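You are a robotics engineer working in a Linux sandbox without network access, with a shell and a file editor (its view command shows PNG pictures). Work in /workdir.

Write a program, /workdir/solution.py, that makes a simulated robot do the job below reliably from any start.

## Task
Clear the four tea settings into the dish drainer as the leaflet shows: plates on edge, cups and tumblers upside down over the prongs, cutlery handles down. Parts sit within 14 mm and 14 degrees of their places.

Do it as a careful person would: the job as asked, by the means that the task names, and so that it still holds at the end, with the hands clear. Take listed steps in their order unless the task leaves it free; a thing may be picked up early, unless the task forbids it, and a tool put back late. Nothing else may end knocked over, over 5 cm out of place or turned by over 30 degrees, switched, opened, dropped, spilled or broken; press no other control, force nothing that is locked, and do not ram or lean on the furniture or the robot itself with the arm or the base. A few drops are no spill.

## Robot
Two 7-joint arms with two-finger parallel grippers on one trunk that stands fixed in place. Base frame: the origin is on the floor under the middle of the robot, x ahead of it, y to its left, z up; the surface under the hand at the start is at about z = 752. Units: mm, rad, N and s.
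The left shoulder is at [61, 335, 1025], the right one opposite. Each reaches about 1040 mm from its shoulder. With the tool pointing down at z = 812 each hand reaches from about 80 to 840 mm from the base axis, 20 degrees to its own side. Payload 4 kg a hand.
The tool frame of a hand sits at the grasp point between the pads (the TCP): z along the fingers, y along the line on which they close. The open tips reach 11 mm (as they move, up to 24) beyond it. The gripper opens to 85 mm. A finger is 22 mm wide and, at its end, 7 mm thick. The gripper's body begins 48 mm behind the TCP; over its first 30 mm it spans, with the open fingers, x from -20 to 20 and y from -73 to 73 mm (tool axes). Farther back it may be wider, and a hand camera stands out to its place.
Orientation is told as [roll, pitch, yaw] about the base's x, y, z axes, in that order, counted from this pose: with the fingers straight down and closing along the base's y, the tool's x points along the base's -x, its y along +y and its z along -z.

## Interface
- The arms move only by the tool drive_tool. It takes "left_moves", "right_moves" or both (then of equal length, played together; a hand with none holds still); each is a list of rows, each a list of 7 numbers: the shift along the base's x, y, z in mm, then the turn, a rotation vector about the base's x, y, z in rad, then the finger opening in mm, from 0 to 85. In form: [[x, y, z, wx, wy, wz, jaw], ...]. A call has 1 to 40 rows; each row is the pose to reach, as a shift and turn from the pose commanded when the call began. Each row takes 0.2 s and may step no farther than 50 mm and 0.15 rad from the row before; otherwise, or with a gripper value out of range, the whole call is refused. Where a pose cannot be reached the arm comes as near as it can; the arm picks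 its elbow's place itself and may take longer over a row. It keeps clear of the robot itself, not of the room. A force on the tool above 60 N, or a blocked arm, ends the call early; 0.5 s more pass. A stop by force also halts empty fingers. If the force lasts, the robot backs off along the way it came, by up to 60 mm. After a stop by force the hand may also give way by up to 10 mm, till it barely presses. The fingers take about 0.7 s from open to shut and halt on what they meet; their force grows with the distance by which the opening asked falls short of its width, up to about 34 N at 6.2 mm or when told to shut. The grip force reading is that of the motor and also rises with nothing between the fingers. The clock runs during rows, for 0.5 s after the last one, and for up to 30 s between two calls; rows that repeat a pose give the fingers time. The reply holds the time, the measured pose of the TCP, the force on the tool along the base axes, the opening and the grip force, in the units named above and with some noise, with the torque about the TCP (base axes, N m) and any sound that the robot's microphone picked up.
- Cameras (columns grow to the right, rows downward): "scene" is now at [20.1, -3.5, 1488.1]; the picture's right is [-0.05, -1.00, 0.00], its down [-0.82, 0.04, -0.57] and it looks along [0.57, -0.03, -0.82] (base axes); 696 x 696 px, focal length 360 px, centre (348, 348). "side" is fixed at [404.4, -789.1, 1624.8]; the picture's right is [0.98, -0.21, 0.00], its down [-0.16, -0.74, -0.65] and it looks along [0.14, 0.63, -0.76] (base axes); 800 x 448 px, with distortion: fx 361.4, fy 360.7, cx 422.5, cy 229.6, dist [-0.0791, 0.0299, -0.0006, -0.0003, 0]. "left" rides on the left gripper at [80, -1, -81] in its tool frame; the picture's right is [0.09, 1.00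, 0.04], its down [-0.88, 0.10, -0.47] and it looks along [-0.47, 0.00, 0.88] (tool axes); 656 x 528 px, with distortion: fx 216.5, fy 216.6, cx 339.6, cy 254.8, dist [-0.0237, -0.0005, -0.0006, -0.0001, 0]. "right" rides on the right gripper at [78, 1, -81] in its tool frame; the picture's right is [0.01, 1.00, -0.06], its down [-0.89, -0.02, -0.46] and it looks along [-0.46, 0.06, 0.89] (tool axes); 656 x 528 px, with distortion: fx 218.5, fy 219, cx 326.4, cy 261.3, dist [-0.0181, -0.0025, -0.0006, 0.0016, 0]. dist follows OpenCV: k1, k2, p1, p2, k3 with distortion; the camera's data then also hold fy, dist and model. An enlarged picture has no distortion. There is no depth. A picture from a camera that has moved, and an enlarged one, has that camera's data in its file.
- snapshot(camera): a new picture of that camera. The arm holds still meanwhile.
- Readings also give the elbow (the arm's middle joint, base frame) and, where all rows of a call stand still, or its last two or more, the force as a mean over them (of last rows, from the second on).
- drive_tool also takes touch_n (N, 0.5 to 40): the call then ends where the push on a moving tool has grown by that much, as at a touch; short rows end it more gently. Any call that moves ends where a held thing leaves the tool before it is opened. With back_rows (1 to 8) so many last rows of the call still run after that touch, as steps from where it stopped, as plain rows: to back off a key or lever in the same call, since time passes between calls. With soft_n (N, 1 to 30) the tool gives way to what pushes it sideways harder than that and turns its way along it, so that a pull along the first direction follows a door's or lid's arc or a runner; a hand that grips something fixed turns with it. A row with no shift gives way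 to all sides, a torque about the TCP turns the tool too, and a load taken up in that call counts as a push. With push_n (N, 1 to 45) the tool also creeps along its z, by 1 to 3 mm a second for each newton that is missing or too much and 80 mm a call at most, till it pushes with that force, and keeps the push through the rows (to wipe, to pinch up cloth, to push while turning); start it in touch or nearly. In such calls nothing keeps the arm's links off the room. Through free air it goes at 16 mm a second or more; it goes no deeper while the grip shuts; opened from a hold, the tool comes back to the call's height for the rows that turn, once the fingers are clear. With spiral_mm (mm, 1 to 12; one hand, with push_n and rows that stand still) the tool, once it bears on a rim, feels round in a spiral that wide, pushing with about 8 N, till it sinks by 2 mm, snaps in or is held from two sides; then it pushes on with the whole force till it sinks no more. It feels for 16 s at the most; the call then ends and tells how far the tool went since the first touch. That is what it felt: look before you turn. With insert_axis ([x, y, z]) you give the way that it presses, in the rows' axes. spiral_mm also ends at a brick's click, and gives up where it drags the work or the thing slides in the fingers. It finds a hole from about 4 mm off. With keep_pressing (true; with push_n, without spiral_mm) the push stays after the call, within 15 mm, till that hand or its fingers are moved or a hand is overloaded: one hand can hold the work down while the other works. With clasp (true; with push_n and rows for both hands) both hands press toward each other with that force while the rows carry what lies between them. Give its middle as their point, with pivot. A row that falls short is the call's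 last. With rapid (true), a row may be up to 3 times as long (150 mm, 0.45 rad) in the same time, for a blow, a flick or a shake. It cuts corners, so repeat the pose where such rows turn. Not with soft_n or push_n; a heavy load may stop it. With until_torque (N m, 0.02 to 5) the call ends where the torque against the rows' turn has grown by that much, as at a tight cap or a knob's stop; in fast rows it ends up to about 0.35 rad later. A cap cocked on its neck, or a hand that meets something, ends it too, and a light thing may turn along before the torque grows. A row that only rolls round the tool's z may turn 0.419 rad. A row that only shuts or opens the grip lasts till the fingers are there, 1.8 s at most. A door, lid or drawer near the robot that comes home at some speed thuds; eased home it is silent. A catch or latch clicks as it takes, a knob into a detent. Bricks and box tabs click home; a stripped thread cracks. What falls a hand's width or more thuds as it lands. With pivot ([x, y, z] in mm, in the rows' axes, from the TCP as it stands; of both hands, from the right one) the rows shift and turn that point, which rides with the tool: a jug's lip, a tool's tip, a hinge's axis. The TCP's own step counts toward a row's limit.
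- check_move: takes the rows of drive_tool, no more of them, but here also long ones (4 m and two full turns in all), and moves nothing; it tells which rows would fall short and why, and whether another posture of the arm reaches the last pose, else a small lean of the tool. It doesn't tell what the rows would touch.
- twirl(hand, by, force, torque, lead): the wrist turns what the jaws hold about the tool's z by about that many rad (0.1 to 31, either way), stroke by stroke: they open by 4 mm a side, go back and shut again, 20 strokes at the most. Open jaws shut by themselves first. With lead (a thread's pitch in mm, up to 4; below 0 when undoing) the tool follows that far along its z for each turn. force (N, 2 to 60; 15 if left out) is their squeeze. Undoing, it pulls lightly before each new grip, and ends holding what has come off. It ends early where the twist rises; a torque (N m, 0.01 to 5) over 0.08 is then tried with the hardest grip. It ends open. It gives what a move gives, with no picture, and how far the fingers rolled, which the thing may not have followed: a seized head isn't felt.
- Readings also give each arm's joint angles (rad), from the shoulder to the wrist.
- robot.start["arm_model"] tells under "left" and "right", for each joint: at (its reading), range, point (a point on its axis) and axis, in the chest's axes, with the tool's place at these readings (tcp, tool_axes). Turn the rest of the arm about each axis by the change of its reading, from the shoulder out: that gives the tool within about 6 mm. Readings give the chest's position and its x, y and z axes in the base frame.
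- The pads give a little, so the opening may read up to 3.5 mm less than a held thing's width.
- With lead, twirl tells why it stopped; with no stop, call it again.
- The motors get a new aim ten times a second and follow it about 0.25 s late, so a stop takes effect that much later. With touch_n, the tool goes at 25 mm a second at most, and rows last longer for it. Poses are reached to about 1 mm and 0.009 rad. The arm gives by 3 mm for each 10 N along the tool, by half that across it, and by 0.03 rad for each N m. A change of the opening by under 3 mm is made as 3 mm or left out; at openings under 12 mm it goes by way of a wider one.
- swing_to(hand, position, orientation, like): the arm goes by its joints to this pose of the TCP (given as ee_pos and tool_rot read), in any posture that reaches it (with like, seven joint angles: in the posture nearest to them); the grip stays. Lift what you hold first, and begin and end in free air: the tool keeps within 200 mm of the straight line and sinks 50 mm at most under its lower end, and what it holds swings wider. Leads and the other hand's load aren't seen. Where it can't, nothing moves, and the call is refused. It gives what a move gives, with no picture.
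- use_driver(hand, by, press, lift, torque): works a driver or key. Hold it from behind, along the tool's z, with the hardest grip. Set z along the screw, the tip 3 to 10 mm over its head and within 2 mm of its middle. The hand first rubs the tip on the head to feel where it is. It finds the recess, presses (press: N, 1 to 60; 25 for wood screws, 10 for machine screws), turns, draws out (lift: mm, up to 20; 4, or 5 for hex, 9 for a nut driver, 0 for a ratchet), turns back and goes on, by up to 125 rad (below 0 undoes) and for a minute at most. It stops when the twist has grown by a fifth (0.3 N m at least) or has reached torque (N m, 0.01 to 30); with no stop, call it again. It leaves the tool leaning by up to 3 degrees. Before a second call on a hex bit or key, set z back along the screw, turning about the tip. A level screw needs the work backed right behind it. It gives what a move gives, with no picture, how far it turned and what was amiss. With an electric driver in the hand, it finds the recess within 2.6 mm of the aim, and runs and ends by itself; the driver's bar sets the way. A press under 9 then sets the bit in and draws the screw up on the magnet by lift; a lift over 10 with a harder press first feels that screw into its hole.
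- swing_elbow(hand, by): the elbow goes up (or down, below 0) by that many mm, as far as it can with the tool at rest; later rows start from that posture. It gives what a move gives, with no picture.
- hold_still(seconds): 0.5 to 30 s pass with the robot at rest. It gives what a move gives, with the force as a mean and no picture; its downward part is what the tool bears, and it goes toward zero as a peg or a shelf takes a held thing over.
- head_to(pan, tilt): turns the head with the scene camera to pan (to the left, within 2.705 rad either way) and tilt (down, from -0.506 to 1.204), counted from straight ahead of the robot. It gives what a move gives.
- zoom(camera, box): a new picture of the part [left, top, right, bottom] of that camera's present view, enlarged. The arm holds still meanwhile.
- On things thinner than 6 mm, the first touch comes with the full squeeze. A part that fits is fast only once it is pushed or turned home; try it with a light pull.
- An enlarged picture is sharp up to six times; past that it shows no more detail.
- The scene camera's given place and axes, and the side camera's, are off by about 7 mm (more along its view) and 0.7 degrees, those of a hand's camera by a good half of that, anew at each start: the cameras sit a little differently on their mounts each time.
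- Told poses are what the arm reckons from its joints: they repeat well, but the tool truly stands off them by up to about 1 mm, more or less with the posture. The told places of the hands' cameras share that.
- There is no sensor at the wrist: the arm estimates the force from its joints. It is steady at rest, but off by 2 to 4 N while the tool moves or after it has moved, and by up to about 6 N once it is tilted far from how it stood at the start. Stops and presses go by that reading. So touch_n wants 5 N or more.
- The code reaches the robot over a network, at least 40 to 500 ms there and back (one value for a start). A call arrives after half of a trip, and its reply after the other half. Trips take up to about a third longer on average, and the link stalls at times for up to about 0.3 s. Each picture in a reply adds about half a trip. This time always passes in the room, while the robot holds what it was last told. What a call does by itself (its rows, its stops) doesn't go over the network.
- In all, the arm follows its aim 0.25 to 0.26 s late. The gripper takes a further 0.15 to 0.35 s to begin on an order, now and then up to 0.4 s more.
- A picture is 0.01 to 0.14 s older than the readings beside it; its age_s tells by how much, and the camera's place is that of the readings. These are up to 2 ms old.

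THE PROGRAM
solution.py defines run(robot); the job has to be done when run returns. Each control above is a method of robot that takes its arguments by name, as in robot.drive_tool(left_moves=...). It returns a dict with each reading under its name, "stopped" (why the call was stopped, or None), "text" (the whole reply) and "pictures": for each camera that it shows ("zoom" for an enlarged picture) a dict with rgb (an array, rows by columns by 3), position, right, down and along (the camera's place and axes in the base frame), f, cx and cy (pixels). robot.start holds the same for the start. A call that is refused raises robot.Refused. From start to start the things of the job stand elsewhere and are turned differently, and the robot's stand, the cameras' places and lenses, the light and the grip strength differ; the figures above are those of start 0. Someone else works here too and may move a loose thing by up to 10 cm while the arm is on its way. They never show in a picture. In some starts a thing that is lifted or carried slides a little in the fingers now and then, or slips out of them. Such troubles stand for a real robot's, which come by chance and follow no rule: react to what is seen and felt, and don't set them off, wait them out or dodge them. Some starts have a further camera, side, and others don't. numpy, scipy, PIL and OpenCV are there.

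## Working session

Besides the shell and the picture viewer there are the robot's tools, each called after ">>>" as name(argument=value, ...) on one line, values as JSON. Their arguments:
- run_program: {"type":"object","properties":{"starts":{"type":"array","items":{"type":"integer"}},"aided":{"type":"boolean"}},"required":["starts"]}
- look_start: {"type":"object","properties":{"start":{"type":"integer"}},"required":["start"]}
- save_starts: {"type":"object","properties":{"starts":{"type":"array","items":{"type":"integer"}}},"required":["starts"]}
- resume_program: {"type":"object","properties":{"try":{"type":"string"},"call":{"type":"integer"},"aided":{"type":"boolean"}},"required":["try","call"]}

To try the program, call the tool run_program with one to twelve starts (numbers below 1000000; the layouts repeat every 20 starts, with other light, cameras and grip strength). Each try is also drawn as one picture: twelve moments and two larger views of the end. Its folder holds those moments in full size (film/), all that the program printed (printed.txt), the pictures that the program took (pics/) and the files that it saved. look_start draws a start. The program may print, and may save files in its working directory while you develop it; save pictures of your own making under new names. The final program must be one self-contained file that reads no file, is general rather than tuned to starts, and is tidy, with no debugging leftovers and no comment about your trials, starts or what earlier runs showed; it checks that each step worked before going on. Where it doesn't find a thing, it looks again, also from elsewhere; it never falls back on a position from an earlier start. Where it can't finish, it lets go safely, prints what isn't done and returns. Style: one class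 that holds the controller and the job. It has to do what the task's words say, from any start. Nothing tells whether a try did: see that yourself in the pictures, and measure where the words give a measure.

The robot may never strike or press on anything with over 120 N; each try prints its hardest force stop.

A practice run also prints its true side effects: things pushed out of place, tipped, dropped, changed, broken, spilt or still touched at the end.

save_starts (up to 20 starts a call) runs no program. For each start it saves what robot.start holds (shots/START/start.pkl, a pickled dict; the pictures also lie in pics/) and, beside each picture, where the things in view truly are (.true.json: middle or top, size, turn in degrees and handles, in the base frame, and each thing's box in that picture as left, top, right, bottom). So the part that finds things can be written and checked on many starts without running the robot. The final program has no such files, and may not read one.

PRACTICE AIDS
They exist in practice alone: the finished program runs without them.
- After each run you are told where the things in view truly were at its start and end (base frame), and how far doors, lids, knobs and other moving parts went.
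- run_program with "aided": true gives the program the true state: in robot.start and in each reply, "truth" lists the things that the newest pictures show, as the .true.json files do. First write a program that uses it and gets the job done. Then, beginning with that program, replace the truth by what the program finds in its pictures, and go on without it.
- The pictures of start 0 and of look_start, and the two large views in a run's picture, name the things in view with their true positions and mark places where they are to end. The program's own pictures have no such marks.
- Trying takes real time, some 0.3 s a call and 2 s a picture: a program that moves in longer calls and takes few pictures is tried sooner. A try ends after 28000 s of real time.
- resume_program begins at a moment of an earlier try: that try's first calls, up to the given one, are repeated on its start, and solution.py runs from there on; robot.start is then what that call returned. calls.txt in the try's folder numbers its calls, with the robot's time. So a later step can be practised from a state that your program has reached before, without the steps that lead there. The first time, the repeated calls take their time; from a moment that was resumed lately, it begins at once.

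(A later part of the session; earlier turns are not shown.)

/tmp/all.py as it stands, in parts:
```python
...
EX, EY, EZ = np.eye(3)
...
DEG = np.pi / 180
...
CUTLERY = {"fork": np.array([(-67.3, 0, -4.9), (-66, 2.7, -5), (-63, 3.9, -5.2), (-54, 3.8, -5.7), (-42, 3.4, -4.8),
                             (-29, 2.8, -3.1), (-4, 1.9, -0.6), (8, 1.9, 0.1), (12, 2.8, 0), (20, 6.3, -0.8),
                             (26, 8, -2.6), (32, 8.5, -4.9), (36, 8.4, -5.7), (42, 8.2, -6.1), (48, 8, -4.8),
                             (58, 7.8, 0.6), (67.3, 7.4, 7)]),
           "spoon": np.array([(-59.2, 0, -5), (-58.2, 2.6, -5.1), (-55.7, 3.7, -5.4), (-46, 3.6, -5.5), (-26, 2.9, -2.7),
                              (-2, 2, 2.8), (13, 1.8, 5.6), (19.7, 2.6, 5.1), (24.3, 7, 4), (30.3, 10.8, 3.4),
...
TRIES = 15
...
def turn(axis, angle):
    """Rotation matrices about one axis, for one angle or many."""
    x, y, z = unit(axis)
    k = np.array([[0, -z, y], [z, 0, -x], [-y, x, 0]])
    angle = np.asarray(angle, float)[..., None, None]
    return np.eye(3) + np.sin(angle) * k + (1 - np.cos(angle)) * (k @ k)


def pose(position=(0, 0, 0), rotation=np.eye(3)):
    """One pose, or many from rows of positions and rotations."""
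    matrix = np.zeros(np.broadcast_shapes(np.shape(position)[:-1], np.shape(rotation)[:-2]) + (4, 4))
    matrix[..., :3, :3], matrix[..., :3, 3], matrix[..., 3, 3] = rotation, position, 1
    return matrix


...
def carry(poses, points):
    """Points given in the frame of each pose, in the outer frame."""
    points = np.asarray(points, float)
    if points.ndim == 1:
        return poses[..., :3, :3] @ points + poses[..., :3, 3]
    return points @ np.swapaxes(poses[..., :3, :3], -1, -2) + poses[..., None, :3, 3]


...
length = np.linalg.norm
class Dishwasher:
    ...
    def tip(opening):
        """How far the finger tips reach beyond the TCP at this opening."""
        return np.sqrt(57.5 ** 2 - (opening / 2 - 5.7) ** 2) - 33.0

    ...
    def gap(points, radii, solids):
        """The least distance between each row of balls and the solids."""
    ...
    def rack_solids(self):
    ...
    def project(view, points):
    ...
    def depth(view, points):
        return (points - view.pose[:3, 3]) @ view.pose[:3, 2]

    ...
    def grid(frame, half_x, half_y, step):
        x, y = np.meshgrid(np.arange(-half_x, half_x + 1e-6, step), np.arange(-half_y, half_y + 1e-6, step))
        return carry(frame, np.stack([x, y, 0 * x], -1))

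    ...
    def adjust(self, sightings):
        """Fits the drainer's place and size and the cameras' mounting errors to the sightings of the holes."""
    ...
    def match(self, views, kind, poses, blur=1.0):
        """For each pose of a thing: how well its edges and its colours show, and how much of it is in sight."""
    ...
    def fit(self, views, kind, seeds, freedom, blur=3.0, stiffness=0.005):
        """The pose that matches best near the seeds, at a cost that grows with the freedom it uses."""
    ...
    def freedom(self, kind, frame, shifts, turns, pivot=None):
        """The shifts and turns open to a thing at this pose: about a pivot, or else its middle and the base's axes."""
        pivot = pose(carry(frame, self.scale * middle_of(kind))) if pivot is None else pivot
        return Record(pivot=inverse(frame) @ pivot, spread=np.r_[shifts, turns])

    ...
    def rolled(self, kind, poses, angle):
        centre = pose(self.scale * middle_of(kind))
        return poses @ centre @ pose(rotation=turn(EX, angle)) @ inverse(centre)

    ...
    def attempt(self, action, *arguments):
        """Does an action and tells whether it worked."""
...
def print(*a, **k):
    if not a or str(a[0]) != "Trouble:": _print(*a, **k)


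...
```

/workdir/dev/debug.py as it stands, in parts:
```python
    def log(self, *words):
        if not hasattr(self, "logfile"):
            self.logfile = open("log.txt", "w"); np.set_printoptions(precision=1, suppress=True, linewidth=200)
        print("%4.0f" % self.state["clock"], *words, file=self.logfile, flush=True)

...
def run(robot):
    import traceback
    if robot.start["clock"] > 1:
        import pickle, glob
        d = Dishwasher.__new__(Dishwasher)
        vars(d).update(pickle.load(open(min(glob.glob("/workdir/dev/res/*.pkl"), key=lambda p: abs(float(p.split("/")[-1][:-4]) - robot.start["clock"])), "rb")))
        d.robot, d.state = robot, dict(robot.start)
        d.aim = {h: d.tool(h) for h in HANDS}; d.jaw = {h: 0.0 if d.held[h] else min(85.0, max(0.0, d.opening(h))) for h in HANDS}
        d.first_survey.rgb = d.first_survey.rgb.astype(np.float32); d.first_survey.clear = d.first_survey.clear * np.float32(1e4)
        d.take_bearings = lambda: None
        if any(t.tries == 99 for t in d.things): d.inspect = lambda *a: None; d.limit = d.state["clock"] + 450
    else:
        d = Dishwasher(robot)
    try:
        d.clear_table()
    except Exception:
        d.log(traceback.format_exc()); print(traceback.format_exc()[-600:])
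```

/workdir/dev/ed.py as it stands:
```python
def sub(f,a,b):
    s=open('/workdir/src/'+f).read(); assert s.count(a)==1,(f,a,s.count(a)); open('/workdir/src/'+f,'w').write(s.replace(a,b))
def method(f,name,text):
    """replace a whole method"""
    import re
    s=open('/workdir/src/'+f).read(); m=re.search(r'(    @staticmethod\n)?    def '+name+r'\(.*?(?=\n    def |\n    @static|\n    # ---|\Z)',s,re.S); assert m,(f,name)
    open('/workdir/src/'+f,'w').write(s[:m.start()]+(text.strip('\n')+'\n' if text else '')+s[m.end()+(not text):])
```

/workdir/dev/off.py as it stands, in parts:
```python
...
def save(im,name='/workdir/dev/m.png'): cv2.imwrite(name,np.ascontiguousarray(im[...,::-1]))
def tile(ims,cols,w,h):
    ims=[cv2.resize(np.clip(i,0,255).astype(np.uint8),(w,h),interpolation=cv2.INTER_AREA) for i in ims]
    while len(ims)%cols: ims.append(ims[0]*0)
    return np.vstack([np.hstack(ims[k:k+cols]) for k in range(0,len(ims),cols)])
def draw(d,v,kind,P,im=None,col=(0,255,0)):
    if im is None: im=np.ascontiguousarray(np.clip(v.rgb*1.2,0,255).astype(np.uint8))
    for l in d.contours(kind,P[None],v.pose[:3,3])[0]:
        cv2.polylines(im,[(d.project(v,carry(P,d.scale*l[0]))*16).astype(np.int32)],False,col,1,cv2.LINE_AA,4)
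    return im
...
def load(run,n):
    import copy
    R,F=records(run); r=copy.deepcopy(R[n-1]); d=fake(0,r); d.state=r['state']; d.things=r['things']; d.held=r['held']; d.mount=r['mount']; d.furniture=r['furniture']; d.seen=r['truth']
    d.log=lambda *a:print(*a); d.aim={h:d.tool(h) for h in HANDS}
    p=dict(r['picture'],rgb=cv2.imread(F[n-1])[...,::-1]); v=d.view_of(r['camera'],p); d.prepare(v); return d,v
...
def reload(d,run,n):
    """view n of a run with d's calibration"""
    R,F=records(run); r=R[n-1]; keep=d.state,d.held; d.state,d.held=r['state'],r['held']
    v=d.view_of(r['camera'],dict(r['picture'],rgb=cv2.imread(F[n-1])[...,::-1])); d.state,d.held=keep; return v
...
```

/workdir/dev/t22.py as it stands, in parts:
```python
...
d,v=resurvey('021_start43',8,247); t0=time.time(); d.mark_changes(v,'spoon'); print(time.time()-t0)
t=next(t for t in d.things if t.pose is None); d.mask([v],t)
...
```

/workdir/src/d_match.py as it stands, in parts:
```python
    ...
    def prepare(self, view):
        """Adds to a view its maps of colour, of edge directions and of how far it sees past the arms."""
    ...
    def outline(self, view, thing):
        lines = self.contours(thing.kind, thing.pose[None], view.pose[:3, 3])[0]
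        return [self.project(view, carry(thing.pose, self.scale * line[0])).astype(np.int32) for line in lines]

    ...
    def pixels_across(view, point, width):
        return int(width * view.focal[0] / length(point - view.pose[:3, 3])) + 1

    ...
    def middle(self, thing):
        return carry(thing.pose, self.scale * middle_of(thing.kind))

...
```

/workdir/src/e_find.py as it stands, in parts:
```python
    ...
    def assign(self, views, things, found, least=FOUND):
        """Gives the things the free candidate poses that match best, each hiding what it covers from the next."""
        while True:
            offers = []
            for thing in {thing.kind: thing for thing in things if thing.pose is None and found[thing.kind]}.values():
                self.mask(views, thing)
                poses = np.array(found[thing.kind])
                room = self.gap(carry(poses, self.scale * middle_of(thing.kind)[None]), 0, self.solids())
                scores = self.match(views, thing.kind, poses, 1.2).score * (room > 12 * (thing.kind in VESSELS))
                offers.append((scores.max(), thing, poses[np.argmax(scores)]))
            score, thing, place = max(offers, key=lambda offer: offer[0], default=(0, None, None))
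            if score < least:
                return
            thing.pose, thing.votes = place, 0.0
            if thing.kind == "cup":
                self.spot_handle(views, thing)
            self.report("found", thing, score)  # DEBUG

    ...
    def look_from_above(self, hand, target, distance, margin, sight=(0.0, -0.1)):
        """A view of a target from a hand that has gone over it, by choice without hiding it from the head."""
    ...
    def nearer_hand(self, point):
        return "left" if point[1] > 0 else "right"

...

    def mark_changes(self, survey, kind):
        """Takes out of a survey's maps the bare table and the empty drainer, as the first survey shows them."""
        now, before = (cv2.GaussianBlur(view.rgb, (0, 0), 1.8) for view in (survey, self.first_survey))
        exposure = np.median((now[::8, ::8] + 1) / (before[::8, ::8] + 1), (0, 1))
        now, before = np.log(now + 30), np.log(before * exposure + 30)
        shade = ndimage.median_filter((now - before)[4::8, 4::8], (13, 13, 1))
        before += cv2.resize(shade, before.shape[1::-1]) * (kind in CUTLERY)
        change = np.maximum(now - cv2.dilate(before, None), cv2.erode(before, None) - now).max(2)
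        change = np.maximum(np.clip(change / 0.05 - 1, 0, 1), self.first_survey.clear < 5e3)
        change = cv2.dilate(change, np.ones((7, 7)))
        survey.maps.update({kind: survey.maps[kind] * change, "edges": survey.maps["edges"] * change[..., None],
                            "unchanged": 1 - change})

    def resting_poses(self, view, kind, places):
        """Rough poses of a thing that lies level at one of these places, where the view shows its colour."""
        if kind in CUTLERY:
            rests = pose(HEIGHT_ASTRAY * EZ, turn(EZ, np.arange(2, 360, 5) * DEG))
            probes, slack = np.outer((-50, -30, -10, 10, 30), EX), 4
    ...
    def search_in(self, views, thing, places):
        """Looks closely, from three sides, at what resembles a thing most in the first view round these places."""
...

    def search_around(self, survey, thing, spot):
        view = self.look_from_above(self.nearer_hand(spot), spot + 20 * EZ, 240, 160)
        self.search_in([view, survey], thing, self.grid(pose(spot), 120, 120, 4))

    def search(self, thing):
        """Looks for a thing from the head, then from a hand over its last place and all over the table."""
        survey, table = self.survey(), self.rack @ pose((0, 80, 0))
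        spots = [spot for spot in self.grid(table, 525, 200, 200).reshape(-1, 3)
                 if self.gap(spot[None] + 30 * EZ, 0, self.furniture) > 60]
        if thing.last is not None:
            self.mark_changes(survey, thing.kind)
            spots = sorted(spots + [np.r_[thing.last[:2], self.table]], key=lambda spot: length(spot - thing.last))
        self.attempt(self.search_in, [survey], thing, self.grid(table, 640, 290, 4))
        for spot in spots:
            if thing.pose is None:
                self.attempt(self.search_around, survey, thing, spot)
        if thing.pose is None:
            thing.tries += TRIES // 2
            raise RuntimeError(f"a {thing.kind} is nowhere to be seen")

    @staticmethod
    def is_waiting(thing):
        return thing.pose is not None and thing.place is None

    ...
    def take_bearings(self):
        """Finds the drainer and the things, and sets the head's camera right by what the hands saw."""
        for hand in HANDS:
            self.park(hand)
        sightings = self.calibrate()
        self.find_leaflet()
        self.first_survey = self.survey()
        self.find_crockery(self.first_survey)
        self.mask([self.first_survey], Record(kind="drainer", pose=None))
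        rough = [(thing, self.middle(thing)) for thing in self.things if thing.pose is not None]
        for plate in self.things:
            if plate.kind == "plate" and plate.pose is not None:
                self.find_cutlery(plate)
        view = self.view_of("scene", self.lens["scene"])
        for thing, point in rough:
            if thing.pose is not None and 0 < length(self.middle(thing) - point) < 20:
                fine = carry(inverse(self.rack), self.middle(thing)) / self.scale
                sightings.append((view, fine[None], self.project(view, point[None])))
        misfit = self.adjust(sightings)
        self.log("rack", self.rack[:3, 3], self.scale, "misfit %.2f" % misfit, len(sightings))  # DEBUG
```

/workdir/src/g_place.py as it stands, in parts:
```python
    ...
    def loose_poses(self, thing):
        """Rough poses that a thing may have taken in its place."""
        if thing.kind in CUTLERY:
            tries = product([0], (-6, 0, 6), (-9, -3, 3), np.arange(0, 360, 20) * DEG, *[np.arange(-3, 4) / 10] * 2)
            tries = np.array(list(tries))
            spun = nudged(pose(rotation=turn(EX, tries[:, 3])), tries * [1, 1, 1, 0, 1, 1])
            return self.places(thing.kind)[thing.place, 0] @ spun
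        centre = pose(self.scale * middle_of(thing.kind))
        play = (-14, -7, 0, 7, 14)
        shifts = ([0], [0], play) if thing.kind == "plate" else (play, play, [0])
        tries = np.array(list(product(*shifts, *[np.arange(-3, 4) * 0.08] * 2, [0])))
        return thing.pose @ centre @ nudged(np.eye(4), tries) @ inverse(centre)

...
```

```bash
cd /workdir; cat dev/off.py dev/t22.py dev/ed.py dev/mkresume.py; ls runs | tail -30 | tr '\n' ' '; grep -n -i -E "gripped|pick|short|meet" runs/021_start43/log.txt | cut -c1-220 | head; df -h /workdir | tail -1
```

```text
import pickle,numpy as np,cv2,sys,subprocess,glob,time
src=''.join(open(f).read() for f in sorted(glob.glob('/workdir/src/[a-y]_*.py')))
open('/tmp/all.py','w').write(src+open('/workdir/dev/debug.py').read()); sys.path.insert(0,'/tmp')
from all import *
np.set_printoptions(precision=2,suppress=True,linewidth=170)
def fake(s,D=None):
    st=pickle.load(open(f'/workdir/shots/{s}/start.pkl','rb'))
    d=Dishwasher(Record(start=st))
    if D: d.rack,d.scale,d.table,d.grey,d.camera_error=D['rack'],D['scale'],D['table'],D['grey'],D['err']
    return d
def ortho(d,v,frame,hx,hy,res,tick=10):
    g=d.grid(frame,hx,hy,res); im=np.ascontiguousarray(np.clip(d.sample(v,v.rgb,g)*1.3,0,255).astype(np.uint8)[::-1])
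    for x in range(-int(hx/tick)*tick,int(hx)+1,tick):
        for y in range(-int(hy/tick)*tick,int(hy)+1,tick):
            cv2.drawMarker(im,(int((x+hx)/res),int((hy-y)/res)),(0,255,0) if x and y else (255,255,0),cv2.MARKER_CROSS,7,1)
        cv2.putText(im,str(x),(int((x+hx)/res)-10,12),0,.45,(255,255,255),1)
    return im
def save(im,name='/workdir/dev/m.png'): cv2.imwrite(name,np.ascontiguousarray(im[...,::-1]))
def tile(ims,cols,w,h):
    ims=[cv2.resize(np.clip(i,0,255).astype(np.uint8),(w,h),interpolation=cv2.INTER_AREA) for i in ims]
    while len(ims)%cols: ims.append(ims[0]*0)
    return np.vstack([np.hstack(ims[k:k+cols]) for k in range(0,len(ims),cols)])
def draw(d,v,kind,P,im=None,col=(0,255,0)):
    if im is None: im=np.ascontiguousarray(np.clip(v.rgb*1.2,0,255).astype(np.uint8))
    for l in d.contours(kind,P[None],v.pose[:3,3])[0]:
        cv2.polylines(im,[(d.project(v,carry(P,d.scale*l[0]))*16).astype(np.int32)],False,col,1,cv2.LINE_AA,4)
    return im
def prep(d,v):
    v.rgb=v.rgb.astype(np.float32)
    if not hasattr(v,'arms'): v.arms=[]
    d.prepare(v); return v
KIND=lambda t: next((k for k in ('plate','cup','tumbler','fork','spoon') if k in t['name']),None)
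def tpose(d,t):
    k=KIND(t); c=np.array(t['centre']); yaw=t['yaw']*DEG if 'yaw' in t else 0
    if k in CUTLERY: return pose(c,turn(EZ,yaw)@turn(EY,2.2*DEG))
    if k=='cup': c=c-10.2*d.scale*heading(yaw)
    return pose((c[0],c[1],d.table),turn(EZ,yaw))
_C={}
def records(run):
    if run not in _C:
        R=[]
        with open(f'/workdir/runs/{run}/views.pkl','rb') as f:
            while True:
                try: R.append(pickle.load(f))
                except EOFError: break
        _C[run]=(R,sorted(glob.glob(f'/workdir/runs/{run}/pics/*_zoom.png'),key=lambda p:int(p.split('/')[-1].split('_')[0])))
    return _C[run]
def load(run,n):
    import copy
    R,F=records(run); r=copy.deepcopy(R[n-1]); d=fake(0,r); d.state=r['state']; d.things=r['things']; d.held=r['held']; d.mount=r['mount']; d.furniture=r['furniture']; d.seen=r['truth']
    d.log=lambda *a:print(*a); d.aim={h:d.tool(h) for h in HANDS}
    p=dict(r['picture'],rgb=cv2.imread(F[n-1])[...,::-1]); v=d.view_of(r['camera'],p); d.prepare(v); return d,v
def show(d,v,things=None,mask=True):
    im=np.ascontiguousarray(np.clip(v.rgb*1.25,0,255).astype(np.uint8))
    if mask: im[cv2.morphologyEx((v.clear>5000).astype(np.uint8),cv2.MORPH_GRADIENT,np.ones((2,2)))>0]=(255,0,255)
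    for t in (d.things if things is None else things):
        if t.pose is not None and (d.middle(t)-v.pose[:3,3])@v.pose[:3,2]>40:
            draw(d,v,t.kind,t.pose,im)
            if t.kind=='cup': cv2.polylines(im,[d.project(v,carry(t.pose,d.scale*HANDLE)).astype(np.int32)],False,(255,0,0),1)
    return im
def reload(d,run,n):
    """view n of a run with d's calibration"""
    R,F=records(run); r=R[n-1]; keep=d.state,d.held; d.state,d.held=r['state'],r['held']
    v=d.view_of(r['camera'],dict(r['picture'],rgb=cv2.imread(F[n-1])[...,::-1])); d.state,d.held=keep; return v
def resurvey(run,n,res=None):
    """the survey whose last tile is view n; first survey from dev/res/<res>.pkl or the run's own"""
    d,_=load(run,n); R,F=records(run); d.travel=lambda *a,**k:None; d.plan_parking=lambda *a:0
    def build(n):
        it=iter(range(n-7,n+1)); d.zoom=lambda *a:reload(d,run,next(it)); keep=d.state; d.state=R[n-1]['state']; v=d.survey(); d.state=keep; return v
    if res:
        S=pickle.load(open(f'/workdir/dev/res/{res}.pkl','rb')); d.lens=S['lens']; f=d.first_survey=S['first_survey']; f.rgb=f.rgb.astype(np.float32); f.clear=f.clear*np.float32(1e4)
    else:
        import json; J=json.load(open(sorted(glob.glob(f'/workdir/runs/{run}/pics/*_scene.json'))[1])); d.lens['scene']=dict(J,rgb=np.zeros((696,696,3),np.uint8))
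        k=next(r['n'] for r in R[1:] if r['camera']=='scene')+7; d.first_survey=build(k); things=d.things; d.things=R[k+8]['things']; d.mask([d.first_survey],Record(kind='drainer',pose=None)); d.things=things
    return d,build(n)
from off import *
d,v=resurvey('021_start43',8,247); t0=time.time(); d.mark_changes(v,'spoon'); print(time.time()-t0)
t=next(t for t in d.things if t.pose is None); d.mask([v],t)
P=d.resting_poses(v,'spoon',d.grid(d.rack@pose((0,80,0)),640,290,4)); print(len(P),time.time()-t0)
F=np.array(d.candidates([v],t,P,8)); print(d.match([v],'spoon',F,1.5).score,time.time()-t0); im=None
for k,f in enumerate(F): im=draw(d,v,'spoon',f,im,(0,255,0) if k==0 else (255,0,0))
save(tile([x[300:1000,500:2300] for x in (im,np.dstack([v.maps['spoon']*255*(v.clear>5e3)]*3))],1,1200,467))
def sub(f,a,b):
    s=open('/workdir/src/'+f).read(); assert s.count(a)==1,(f,a,s.count(a)); open('/workdir/src/'+f,'w').write(s.replace(a,b))
def method(f,name,text):
    """replace a whole method"""
    import re
    s=open('/workdir/src/'+f).read(); m=re.search(r'(    @staticmethod\n)?    def '+name+r'\(.*?(?=\n    def |\n    @static|\n    # ---|\Z)',s,re.S); assert m,(f,name)
    open('/workdir/src/'+f,'w').write(s[:m.start()]+(text.strip('\n')+'\n' if text else '')+s[m.end()+(not text):])
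# python3 mkresume.py 020s43:247[:all] ... -> dev/res/<clock>.pkl ; prints try and call. The time is that of the log line to go on from.
from off import *
import re,os
os.makedirs('res',exist_ok=True)
for a in sys.argv[1:]:
    run,t,*more=a.split(':'); run=run.replace('s','_start'); t=float(t)
    C=[(int(re.match(r'\d+',l)[0]),float(l.split()[1]),l.split()[-1]) for l in open(f'/workdir/runs/{run}/calls.txt')]
    k=max(i for i,c in enumerate(C) if c[1]<t+.55); nz=sum(c[2]=='zoom' for c in C[:k+1])
    d,_=load(run,nz+1); R,F=records(run)
    scene=[r['n'] for r in R[:24] if r['camera']=='scene' and not any(r['held'].values())]
    whole=sorted(glob.glob(f'/workdir/runs/{run}/pics/*_scene.json'))[1]; import json; J=json.load(open(whole))
    d.lens['scene']=dict(R[0]['picture'],f=J['f'],cx=J['cx'],cy=J['cy'],rgb=np.zeros((696,696,3),np.uint8))
    keep=d.state; d.state=R[scene[-1]-1]['state']; v=d.view_of('scene',d.lens['scene']); d.state=keep
    v.focal,v.centre=4*v.focal,4*(v.centre-(0,174)); v.rgb=np.zeros((1392,2784,3),np.float32)
    for n in scene: d.paste(reload(d,run,n),v)
    first=next(r for r in R if any(r['held'].values()))['n']-3; things=d.things; d.things=R[first-1]['things']; d.mask([v],Record(kind='drainer',pose=None)); d.things=things
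    for th in d.things:
        th.picker=None; th.tries=min(th.tries,1)
        if not more and th.place is None and th.pose is not None and not d.is_in_drainer(th) and th.last is None and not d.holder(th): th.tries=99
    d.first_survey=Record(rgb=v.rgb.astype(np.uint8),clear=v.clear>5e3)
    S={k:x for k,x in vars(d).items() if k not in('robot','log','state','aim','jaw','seen')}
    pickle.dump(S,open('res/%.0f.pkl'%C[k][1],'wb')); print(run,C[k],[(th.kind,th.pose is None) for th in d.things if th.place is None and th.tries<99][:4])
018_start5 018_start6 018_start7 018_start8 018_start9 019_start21 019_start22 019_start23 019_start24 019_start25 019_start26 019_start27 019_start28 019_start29 019_start40 019_start41 019_start42 020_start43 020_start44 020_start45 020_start46 020_start47 020_start48 020_start49 020_start60 020_start61 020_start62 020_start63 020_start64 021_start43 9: 333 pick right handle cost 1.0 z [ 0. -0. -1.] jaw 19 [ 0.3  1.1 -0.1  0.6  0.1  1.4 -2.1]
11: 341 gripped 5.9 want 4.0 [2.2, -3.7, -2.2]
12: 343 meet cost 2.5 [296.  25. 181.] [-0.7  1.  -0.5  1.2 -0.4  1.4 -1.1] [ 0.4  1.  -0.5  0.9 -0.4  0.8 -0.3]
13: 346    short: right stopped in row 7 (right hand): the held thing left the tool; the commanded pose is now the measured one [-33.1 -62.5   2.9   0.2  -0.1  -0. ] [-0.4  1.  -0.3  1.  -0.4  1.4 -1.3] ['clock: 346.1', 
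30: 436 pick right handle cost 0.3 z [-0.  -0.3 -1. ] jaw 19 [ 0.   1.  -0.5  1.   0.7  1.4  0.6]
32: 444 gripped 5.6 want 4.0 [-0.8, -0.8, 0.2]
33: 446 meet cost 2.4 [288.  24. 167.] [-0.7  0.9 -1.   1.3  0.4  1.2  1.4] [ 0.1  1.2 -0.9  1.2 -0.7  0.5  0.3]
34: 454    short: left stopped in row 18 (right hand): the arm was blocked; the commanded pose is now the measured one [ -2.9 -12.4  -2.3  -0.1  -0.   -0. ] [ 0.1  1.1 -0.7  1.2 -0.8  0.6  0.3] ['clock: 453.6', "left joi
35: 457    short: right None [-11.3  62.3  15.1   0.2   0.1   0.1] [-0.7  0.9 -1.   1.3  0.6  1.2  1.3] ['clock: 457.0', "right joints allow a turn about the tool's z of: [5.236, -1.92]", 'stops so far: 1']
37: 461    short: left stopped in row 4 (right hand): the held thing left the tool; the commanded pose is now the measured one [  8.5 -56.  -22.4  -0.1  -0.   -0. ] [ 0.2  1.3 -0.8  1.1 -0.9  0.6  0.4] ['clock: 461.3', "
/dev/vda        252G  6.7G   75G   9% /
```

```bash
cd /workdir/dev; cat > e7.py <<'EOF'
from ed import *
method('d_match.py','mask','''
    def cover(self, view, image, thing, margin):
        """Blanks a thing and a margin round it in an image of a view."""
        lines = self.outline(view, thing)
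        border = np.r_[lines[0], lines[1][::-1]] if thing.kind in CUTLERY else cv2.convexHull(np.vstack(lines))
        cv2.fillPoly(image, [border], 0)
        cv2.polylines(image, [border, *lines[2:]], True, 0, self.pixels_across(view, self.middle(thing), 2 * margin))

    def mask(self, views, thing, also_behind=()):
        """Marks what the other things hide of this one, or all that they cover while its place is unknown."""
        for view in views:
            if not view.maps:
                self.prepare(view)
            view.clear, eye = view.open.copy(), view.pose[:3, 3]
            distance = np.inf if thing.pose is None else length(self.middle(thing) - eye)
            for other in self.things:
                if other is thing or other.pose is None or self.depth(view, self.middle(other)) < 40:
                    continue
                lies_under = other.kind == "plate" and abs(other.pose[2, 2]) > 0.9 and thing.kind in CUTLERY
                if not lies_under and (length(self.middle(other) - eye) < distance or other.kind in also_behind):
                    self.cover(view, view.clear, other, 5 if "unchanged" in view.maps else 1.5)
''')
method('e_find.py','mark_changes','''
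    def mark_changes(self, survey, kind):
        """Takes out of a survey's maps what looks as it did in the first one, but for where such things were then."""
        now, before = (cv2.GaussianBlur(view.rgb, (0, 0), 1.8) for view in (survey, self.first_survey))
        exposure = np.median((now[::8, ::8] + 1) / (before[::8, ::8] + 1), (0, 1))
        now, before = np.log(now + 30), np.log(before * exposure + 30)
        shade = ndimage.median_filter((now - before)[4::8, 4::8], (13, 13, 1))
        before += cv2.resize(shade, before.shape[1::-1]) * (kind in CUTLERY)
        change = np.maximum(now - cv2.dilate(before, None), cv2.erode(before, None) - now).max(2)
        unchanged = np.clip(2 - change / 0.05, 0, 1).astype(np.float32)
        for thing in self.first_survey.things:
            if (thing.kind in CUTLERY) == (kind in CUTLERY):
                self.cover(survey, unchanged, thing, 3)
        change = 1 - cv2.erode(unchanged, np.ones((7, 7)))
        survey.maps.update({kind: survey.maps[kind] * change, "edges": survey.maps["edges"] * change[..., None],
                            "unchanged": 1 - change})
''')
method('e_find.py','search','''
    def search(self, thing):
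        """Looks for a thing round its last place and then all over the table, from the head and from a hand."""
        survey, table = self.survey(), self.rack @ pose((0, 80, 0))
        spots = [spot for spot in self.grid(table, 525, 200, 200).reshape(-1, 3)
                 if self.gap(spot[None] + 30 * EZ, 0, self.furniture) > 60]
        looks = [(self.search_in, self.grid(table, 640, 290, 4))]
        if thing.last is not None:
            self.mark_changes(survey, thing.kind)
            last = np.r_[thing.last[:2], self.table]
            spots.sort(key=lambda spot: length(spot - last))
            looks = [(self.search_in, self.grid(pose(last), 120, 120, 4)), *looks, (self.search_around, last)]
        for way, where in looks + [(self.search_around, spot) for spot in spots]:
            if thing.pose is None:
                self.attempt(way, [survey], thing, where)
        if thing.pose is None:
            thing.tries += TRIES // 2
            raise RuntimeError(f"a {thing.kind} is nowhere to be seen")
''')
method('e_find.py','search_around','''
    def search_around(self, views, thing, spot):
        view = self.look_from_above(self.nearer_hand(spot), spot + 20 * EZ, 240, 160)
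        self.search_in([view] + views, thing, self.grid(pose(spot), 120, 120, 4))
''')
sub('e_find.py','''        self.mask([self.first_survey], Record(kind="drainer", pose=None))
''','')
sub('e_find.py','''        misfit = self.adjust(sightings)
''','''        self.first_survey.things = [Record(**vars(thing)) for thing in self.things if thing.pose is not None]
        misfit = self.adjust(sightings)
''')
sub('f_handle.py','''        if thing.kind == "cup":
            placing =''','''        if thing.kind in CUTLERY:
            wire_between_tips = self.gap(carry(tools, [(0, 0, self.tip(4) - 3)]), 1, self.rack_solids()) < 0
            costs[wire_between_tips] = np.inf
        if thing.kind == "cup":
            placing =''')
EOF
PYTHONPATH=. python3 e7.py
python3 - <<'EOF'
s=open('/workdir/dev/mkresume.py').read()
s=s.replace("things=d.things; d.things=R[first-1]['things']; d.mask([v],Record(kind='drainer',pose=None)); d.things=things","")
s=s.replace("clear=v.clear>5e3)","things=[t for t in R[first-1]['things'] if t.pose is not None])")
open('/workdir/dev/mkresume.py','w').write(s)
s=open('/workdir/dev/debug.py').read()
s=s.replace("; d.first_survey.clear = d.first_survey.clear * np.float32(1e4)","")
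open('/workdir/dev/debug.py','w').write(s)
s=open('/workdir/dev/off.py').read()
s=s.replace("; f.clear=f.clear*np.float32(1e4)","")
s=s.replace("things=d.things; d.things=R[k+8]['things']; d.mask([d.first_survey],Record(kind='drainer',pose=None)); d.things=things","d.first_survey.things=[t for t in R[k+8]['things'] if t.pose is not None]")
open('/workdir/dev/off.py','w').write(s)
EOF
export OMP_NUM_THREADS=1 OPENBLAS_NUM_THREADS=1
ls res; python3 -W ignore mkresume.py 020s43:247 020s48:630 019s22:285 019s26:206 019s41:262 019s24:425; sed -i 's/d.grid(d.rack@pose((0,80,0)),640,290,4)/d.grid(pose(np.r_[t.last[:2],d.table]),120,120,4)/' t22.py; python3 -W ignore t22.py; cd ..; sh build.sh
```

```text
206.pkl
247.pkl
262.pkl
285.pkl
425.pkl
630.pkl
020_start43 (150, 247.3, 'hold_still') [('spoon', True)]
020_start48 (327, 629.5, 'hold_still') [('fork', True)]
019_start22 (178, 284.6, 'drive_tool') [('spoon', True)]
019_start26 (134, 205.5, 'drive_tool') [('spoon', True)]
019_start41 (142, 262.5, 'drive_tool') [('spoon', True)]
019_start24 (257, 424.8, 'drive_tool') [('fork', True)]
0.6168503761291504
7127 0.6785581111907959
[0.43 0.36 0.43 0.43 0.43 0.32 0.38 0.21] 1.5316276550292969
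```

View /workdir/dev/m.png

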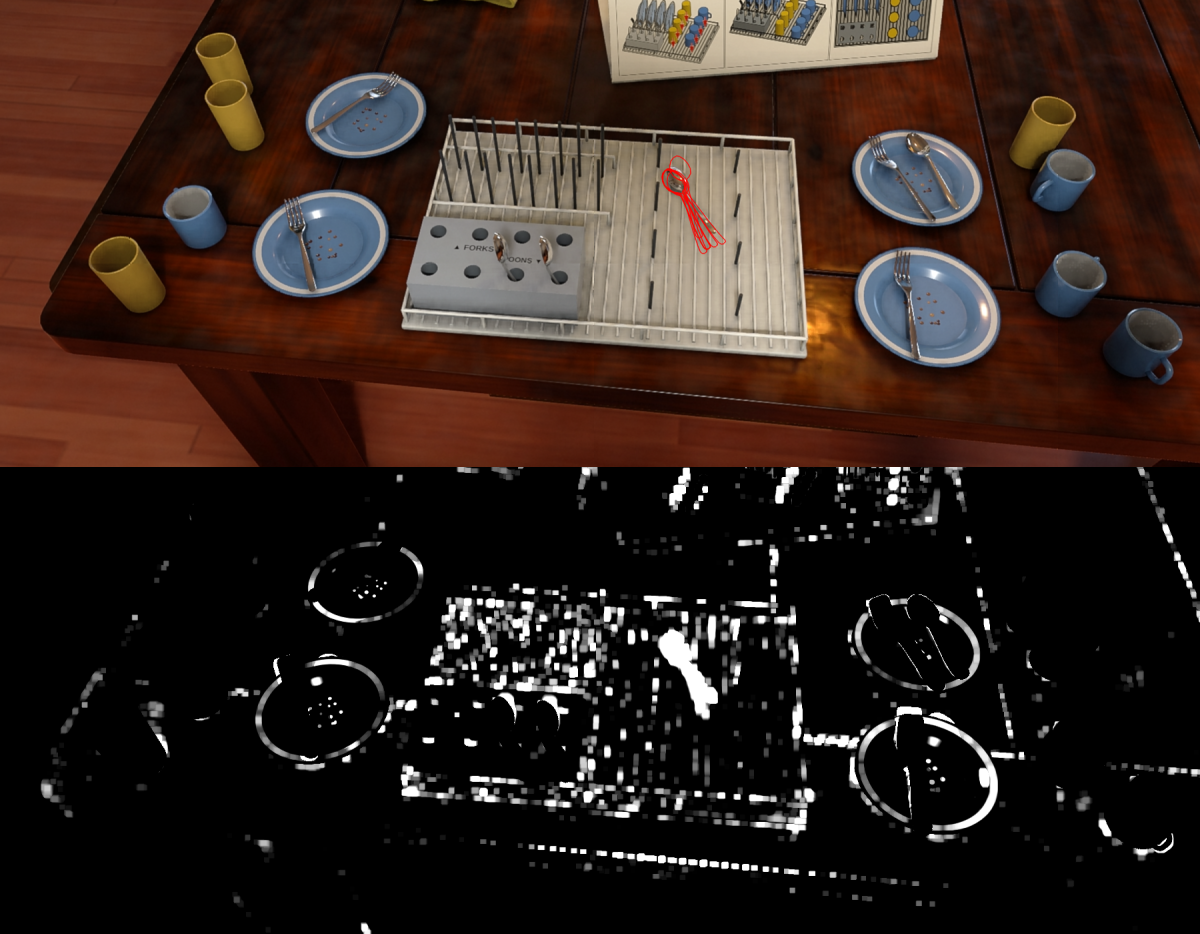

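>>> resume_program(try="020_start43", call=150, aided=true)

```text
start 43: the program ran to its end; ended at 378 s after 70 calls; force stops 0; side effects: tea spoon2 is still touched; picture: runs/022_start43/film.png
truly, at the start (base frame, mm): dish drainer middle [602.0, -10.0, 798.0], turned -94.0 degrees; blue cake plate middle [582.0, 302.0, 761.0], turned -68.0 degrees; cake fork middle [575.0, 320.0, 772.0], turned 22.0 degrees; coffee spoon middle [589.0, 283.0, 770.0], turned 19.0 degrees; blue cup middle [443.0, -519.0, 777.0], turned -169.0 degrees; yellow tumbler middle [747.0, 426.0, 789.0], turned 82.0 degrees; blue cake plate middle [775.0, 285.0, 761.0], turned -132.0 degrees; cake fork middle [788.0, 299.0, 772.0], turned -42.0 degrees; coffee spoon middle [761.0, 267.0, 771.0], turned 138.0 degrees; blue cup middle [610.0, 443.0, 777.0], turned 42.0 degrees; yellow tumbler middle [828.0, 460.0, 789.0], turned 36.0 degrees; blue cake plate middle [504.0, -328.0, 761.0], turned -84.0 degrees; cake fork middle [502.0, -309.0, 771.0], turned -5.0 degrees; coffee spoon middle [506.0, -348.0, 770.0], turned 6.0 degrees; blue cup middle [654.0, -498.0, 777.0], turned 123.0 degrees; yellow tumbler middle [519.0, 476.0, 789.0], turned -132.0 degrees
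truly, at the end (base frame, mm): dish drainer middle [602.0, -10.0, 798.0], turned -94.0 degrees; blue cake plate middle [582.0, 302.0, 761.0], turned -68.0 degrees; cake fork middle [575.0, 320.0, 772.0], turned 22.0 degrees; coffee spoon middle [502.0, 46.0, 818.0], turned 83.0 degrees; blue cup middle [443.0, -519.0, 777.0], turned -169.0 degrees; yellow tumbler middle [747.0, 426.0, 789.0], turned 82.0 degrees; blue cake plate middle [775.0, 285.0, 761.0], turned -132.0 degrees; cake fork middle [788.0, 299.0, 772.0], turned -42.0 degrees; coffee spoon middle [505.0, 89.0, 818.0], turned 83.0 degrees; blue cup middle [610.0, 443.0, 777.0], turned 42.0 degrees; yellow tumbler middle [828.0, 460.0, 789.0], turned 36.0 degrees; blue cake plate middle [504.0, -328.0, 761.0], turned -84.0 degrees; cake fork middle [502.0, -309.0, 771.0], turned -5.0 degrees; coffee spoon middle [422.0, -321.0, 1012.0], turned 60.0 degrees; blue cup middle [654.0, -498.0, 777.0], turned 123.0 degrees; yellow tumbler middle [519.0, 476.0, 789.0], turned -132.0 degrees
Not in the drainer: spoon, spoon, fork, fork, fork, fork, plate, plate, plate, plate, cup, cup, cup, cup, tumbler, tumbler, tumbler, tumbler
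```

```bash
cd /workdir; cut -c1-200 runs/022_start43/log.txt | head -40
```

```text
 247 ===== spoon 1
 255 SEARCH spoon 8 [43.3 43.2 43.2 40.5 36.1 31.5 21.  23.6]
 273   examined 11 [628.3 -91.1 768.2] [45.3 44.  45.3 33.2 45.3 43.2 44.5 33.4]
 273 SEARCH spoon 11 [43.2 43.2 32.7 30.  43.3 28.7 28.6 29.8]
 288   examined 14 [628.4 -91.1 768.2] [43.  42.2 43.8 34.5 42.6 42.2 42.2 34.2]
 302   v17 refit fork 0.35 [ 498. -310.  773.] y-6 t2 | err [-3.9 -1.3  1.8] y-5 t11  [-0.1 -0.4  5.2] d [0. 0. 0. 0. 0. 0.]
 302   v17 refit plate 0.52 [ 503. -328.  761.] y0 t0 | err [-1.  -0.2  0.3] y-84 t0   d [ 2.5  0.3  0.   0.   0.  -0. ]
 302   examined 17 [ 557.  -360.5  768.2] [30.3 27.5 29.1 21.9 30.2 27.7 28.9 24.9]
 310 SEARCH spoon 18 [ 6.8 10.2 34.2 10.5 18.8 34.2 11.2 18.9]
 328   examined 21 [636.2 -94.5 768.2] [41.9 42.  40.2 36.9 43.9 41.4 45.4 38.7]
 328   v21 found spoon 0.41 [635. -98. 764.] y27 t85 | err [-5.   0.1 -4.2] y21 t176  [ 5.  -6.8 11.7]
 328 ===== spoon 1
 335   v23 refit spoon 0.44 [636. -97. 764.] y27 t85 | err [-4.   1.1 -4.2] y21 t176  [ 5.2 -7.3 11.7] d [1.  1.  0.  0.  0.  0.6]
 335 pick right handle cost 3.3 z [-0.2 -0.2 -1. ] jaw 19 [ 0.3  1.1 -0.5  0.7  0.5  1.7 -0.1]
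 339   v25 refit spoon 0.43 [638. -96. 764.] y26 t85 | err [-2.2  1.8 -4.2] y21 t176  [ 4.8 -6.4 11.7] d [ 1.8  0.7  0.   0.   0.  -1. ]
 343 gripped 7.6 want 4.0 [0.5, -2.0, 0.6]
 346 meet cost 3.4 [300.  30. 185.] [-0.9  1.1 -0.9  1.2  0.   1.3  1.8] [ 0.4  1.  -0.5  0.7 -0.2  0.9 -0.5]
 358   v28 FIT spoon 0.36 [ 602. -391.  911.] y-101 t91 | err [  2.9 -43.9   4.7] y90 t122  [ 2.1 43.  -9.2] d [ -1.7 -46.6   6.6   0.3  52.  167.7] 1 0.62 0.16 0.29
 358 TROUBLE a spoon has turned in the fingers
 358 ===== spoon 2
 358 TROUBLE a spoon can't be passed to the other hand
 358 ===== spoon 3
 358 TROUBLE a spoon can't be passed to the other hand
 358 TROUBLE there is no room to put a spoon down
 358 ===== spoon 4
 358 TROUBLE a spoon can't be passed to the other hand
 358 TROUBLE there is no room to put a spoon down
 358 ===== spoon 5
 358 TROUBLE a spoon can't be passed to the other hand
 358 TROUBLE there is no room to put a spoon down
 358 ===== spoon 6
 358 TROUBLE a spoon can't be passed to the other hand
 358 TROUBLE there is no room to put a spoon down
 358 ===== spoon 7
 358 TROUBLE a spoon can't be passed to the other hand
 358 TROUBLE there is no room to put a spoon down
 358 ===== spoon 8
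 358 TROUBLE a spoon can't be passed to the other hand
 358 TROUBLE there is no room to put a spoon down
 358 ===== spoon 9
```

```bash
cd /workdir/dev; export OMP_NUM_THREADS=1 OPENBLAS_NUM_THREADS=1; cat lie.py | head -24; cat > t23.py <<'EOF'
from off import *
run='022_start43'; ims=[]
d,_=load(run,22); th=next(t for t in d.things if t.last is not None); P=th.pose
for n in (19,20,21):
    v=reload(d,run,n); c=d.project(v,P[:3,3]).astype(int); r=int(75*v.focal[0]/length(P[:3,3]-v.pose[:3,3]))
    ims.append(np.clip(v.rgb,0,255)[max(0,c[1]-r):c[1]+r,max(0,c[0]-r):c[0]+r]); print(v.rgb.shape,r)
print([t for t in d.seen if 'spoon' in t['name']][-1])
for n in (26,27,28): ims.append(reload(d,run,n).rgb)
save(tile(ims,3,480,480))
EOF
python3 -W ignore t23.py
```

```text
# replay of the last look before a cutlery pick: axial error vs truth
from off import *
import re,copy,all as A
from multiprocessing import Pool
variants=sys.argv[1].split(';')
def one(a):
    run,n,kind=a; d,v=load(run,n); h=v.camera; tip=carry(d.tool(h),(0,0,40))
    t=min((t for t in d.things if t.kind==kind and t.pose is not None),key=lambda t:length(t.pose[:3,3]-tip)); P=t.pose.copy(); T=d.true_pose(kind,P[:3,3]); out=[]
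    for var in variants:
        exec(var,vars(A)); t.pose=P.copy(); S=[]; d.report=lambda w,th,s,*m:S.append(s)
        d.refit([v],t,d.freedom(kind,t.pose,(5,5,0),(0,0,.05))); out.append(np.r_[((t.pose[:3,3]-T['centre'])@t.pose[:3,:3])[:2],S[-1]])
    return kind,np.array(out)
if __name__=='__main__':
    J=[]
    for p in sorted(glob.glob('/workdir/runs/020_*/log.txt')):
        L=open(p).read().split('\n')
        for a,b in zip(L,L[1:]):
            if 'gripped 6' in b and 'refit ' in a and 'err' in a: J.append((p.split('/')[-2],int(re.search(r'v(\d+)',a)[1]),a.split()[3]))
    R=Pool(2).map(one,[j for j in J if records(j[0])[0][j[1]-1]['camera']!='scene'],8)
    for k in CUTLERY:
        E=np.array([r[1] for r in R if r[0]==k])
        for i,var in enumerate(variants): print(k,len(E),var,'med',np.median(E[:,i],0),'sd',E[:,i].std(0),'min %.2f'%E[:,i,2].min())
(527, 656, 3) 155
(527, 656, 3) 151
(527, 656, 3) 152
{'name': 'coffee spoon', 'centre': [640.0, -98.0, 768.0], 'size': [115.0, 24.0, 12.0], 'yaw': 21.0, 'tilt': 176, 'foot_top_z': [759.0, 778.0], 'handles': [[625.0, -103.0, 769.0]]}
```

View /workdir/dev/m.png

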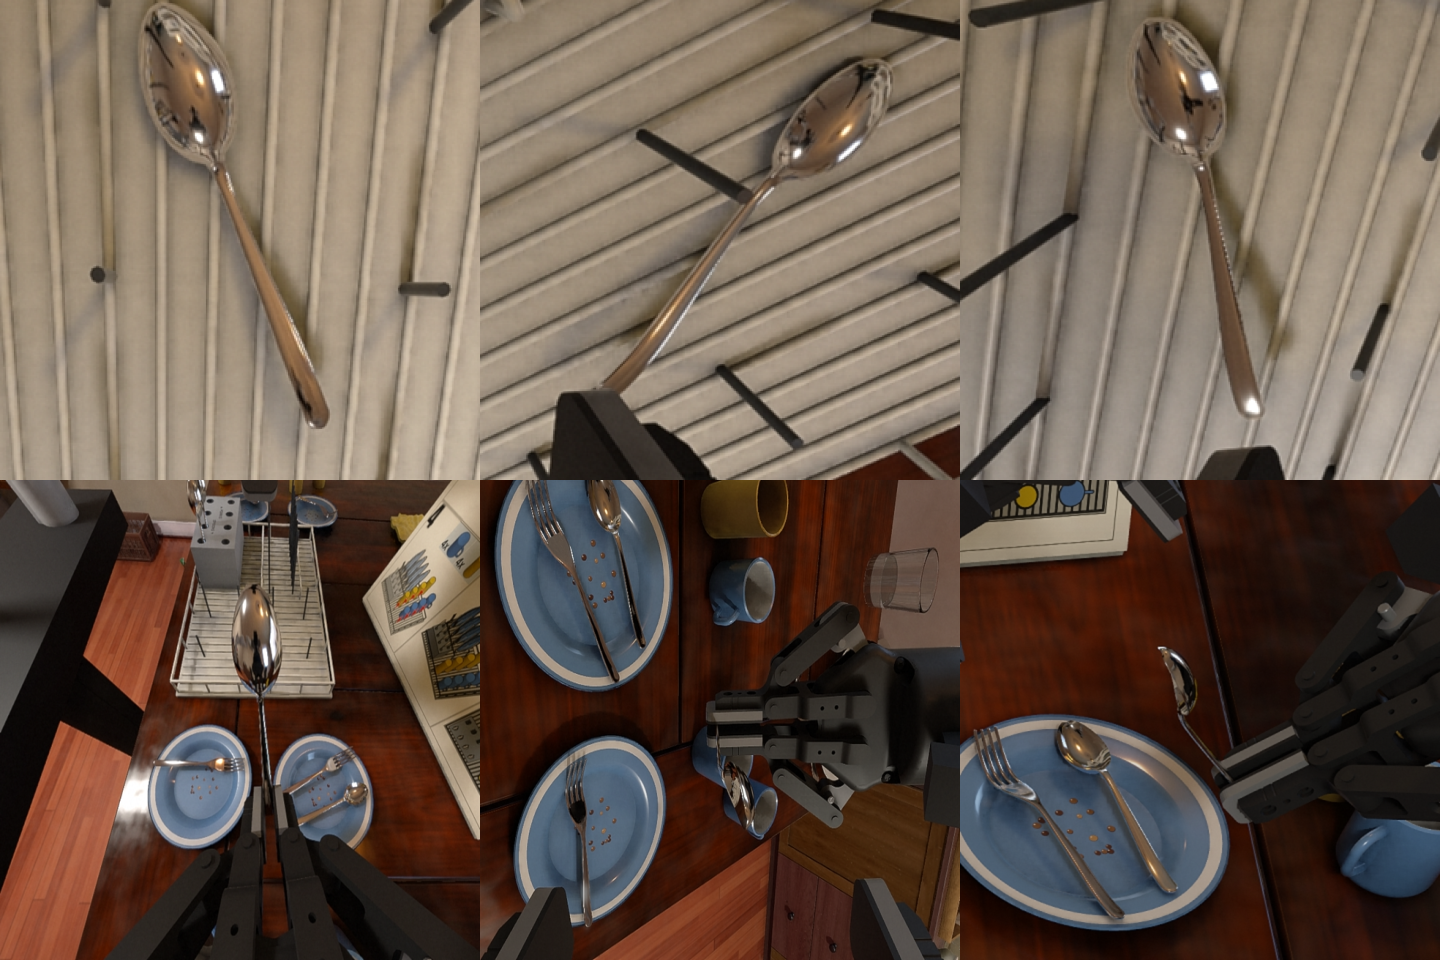

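```bash
cd /workdir/dev; export OMP_NUM_THREADS=1 OPENBLAS_NUM_THREADS=1; cat > t24.py <<'EOF'
from off import *
import all as A
run='022_start43'; ims=[]
d,_=load(run,22); th=next(t for t in d.things if t.last is not None); P0=th.pose; th.pose=None
V=[reload(d,run,n) for n in (19,20,21)]; d.mask(V,th)
T=pose((640,-98,768),turn(EZ,21*DEG)@turn(EY,4*DEG)@turn(EX,np.pi))
for void in (1,0):
  A.VOID=void
  for name,P in (('est',P0),('true',T),('flip',d.rolled('spoon',T,np.pi))):
    F=d.fit(V,'spoon',[P]*3,d.freedom('spoon',P,(4,4,4),(.08,.08,.05),P),2)
    print(void,name,F[:3,3],F[:3,0],'%.2f'%d.match(V,'spoon',F[None],1.2).score[0],[round(d.match([v],'spoon',F[None],1.2).score[0],2) for v in V],'%.2f'%d.match(V,'spoon',F[None],.5).score[0])
    if void and name!='flip':
      for v in V:
        c=d.project(v,T[:3,3]).astype(int); r=140; ims.append(draw(d,v,'spoon',F)[max(0,c[1]-r):c[1]+r,max(0,c[0]-r):c[0]+r])
save(tile(ims,3,480,480))
EOF
python3 -W ignore t24.py
```

```text
1 est [635.   -97.96 763.74] [ 0.86  0.43 -0.27] 0.49 [np.float64(0.53), np.float64(0.55), np.float64(0.37)] 0.34
1 true [637.99 -98.99 761.63] [ 0.92  0.37 -0.09] 0.55 [np.float64(0.52), np.float64(0.56), np.float64(0.54)] 0.39
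1 flip [ 637.93 -100.11  759.27] [ 0.92  0.36 -0.15] 0.47 [np.float64(0.47), np.float64(0.46), np.float64(0.45)] 0.34
0 est [634.99 -97.98 763.86] [ 0.86  0.43 -0.27] 0.59 [np.float64(0.67), np.float64(0.61), np.float64(0.46)] 0.38
0 true [638.05 -99.03 761.74] [ 0.92  0.38 -0.09] 0.66 [np.float64(0.64), np.float64(0.63), np.float64(0.66)] 0.46
0 flip [640.05 -98.57 762.14] [ 0.9   0.35 -0.27] 0.59 [np.float64(0.64), np.float64(0.57), np.float64(0.52)] 0.38
```

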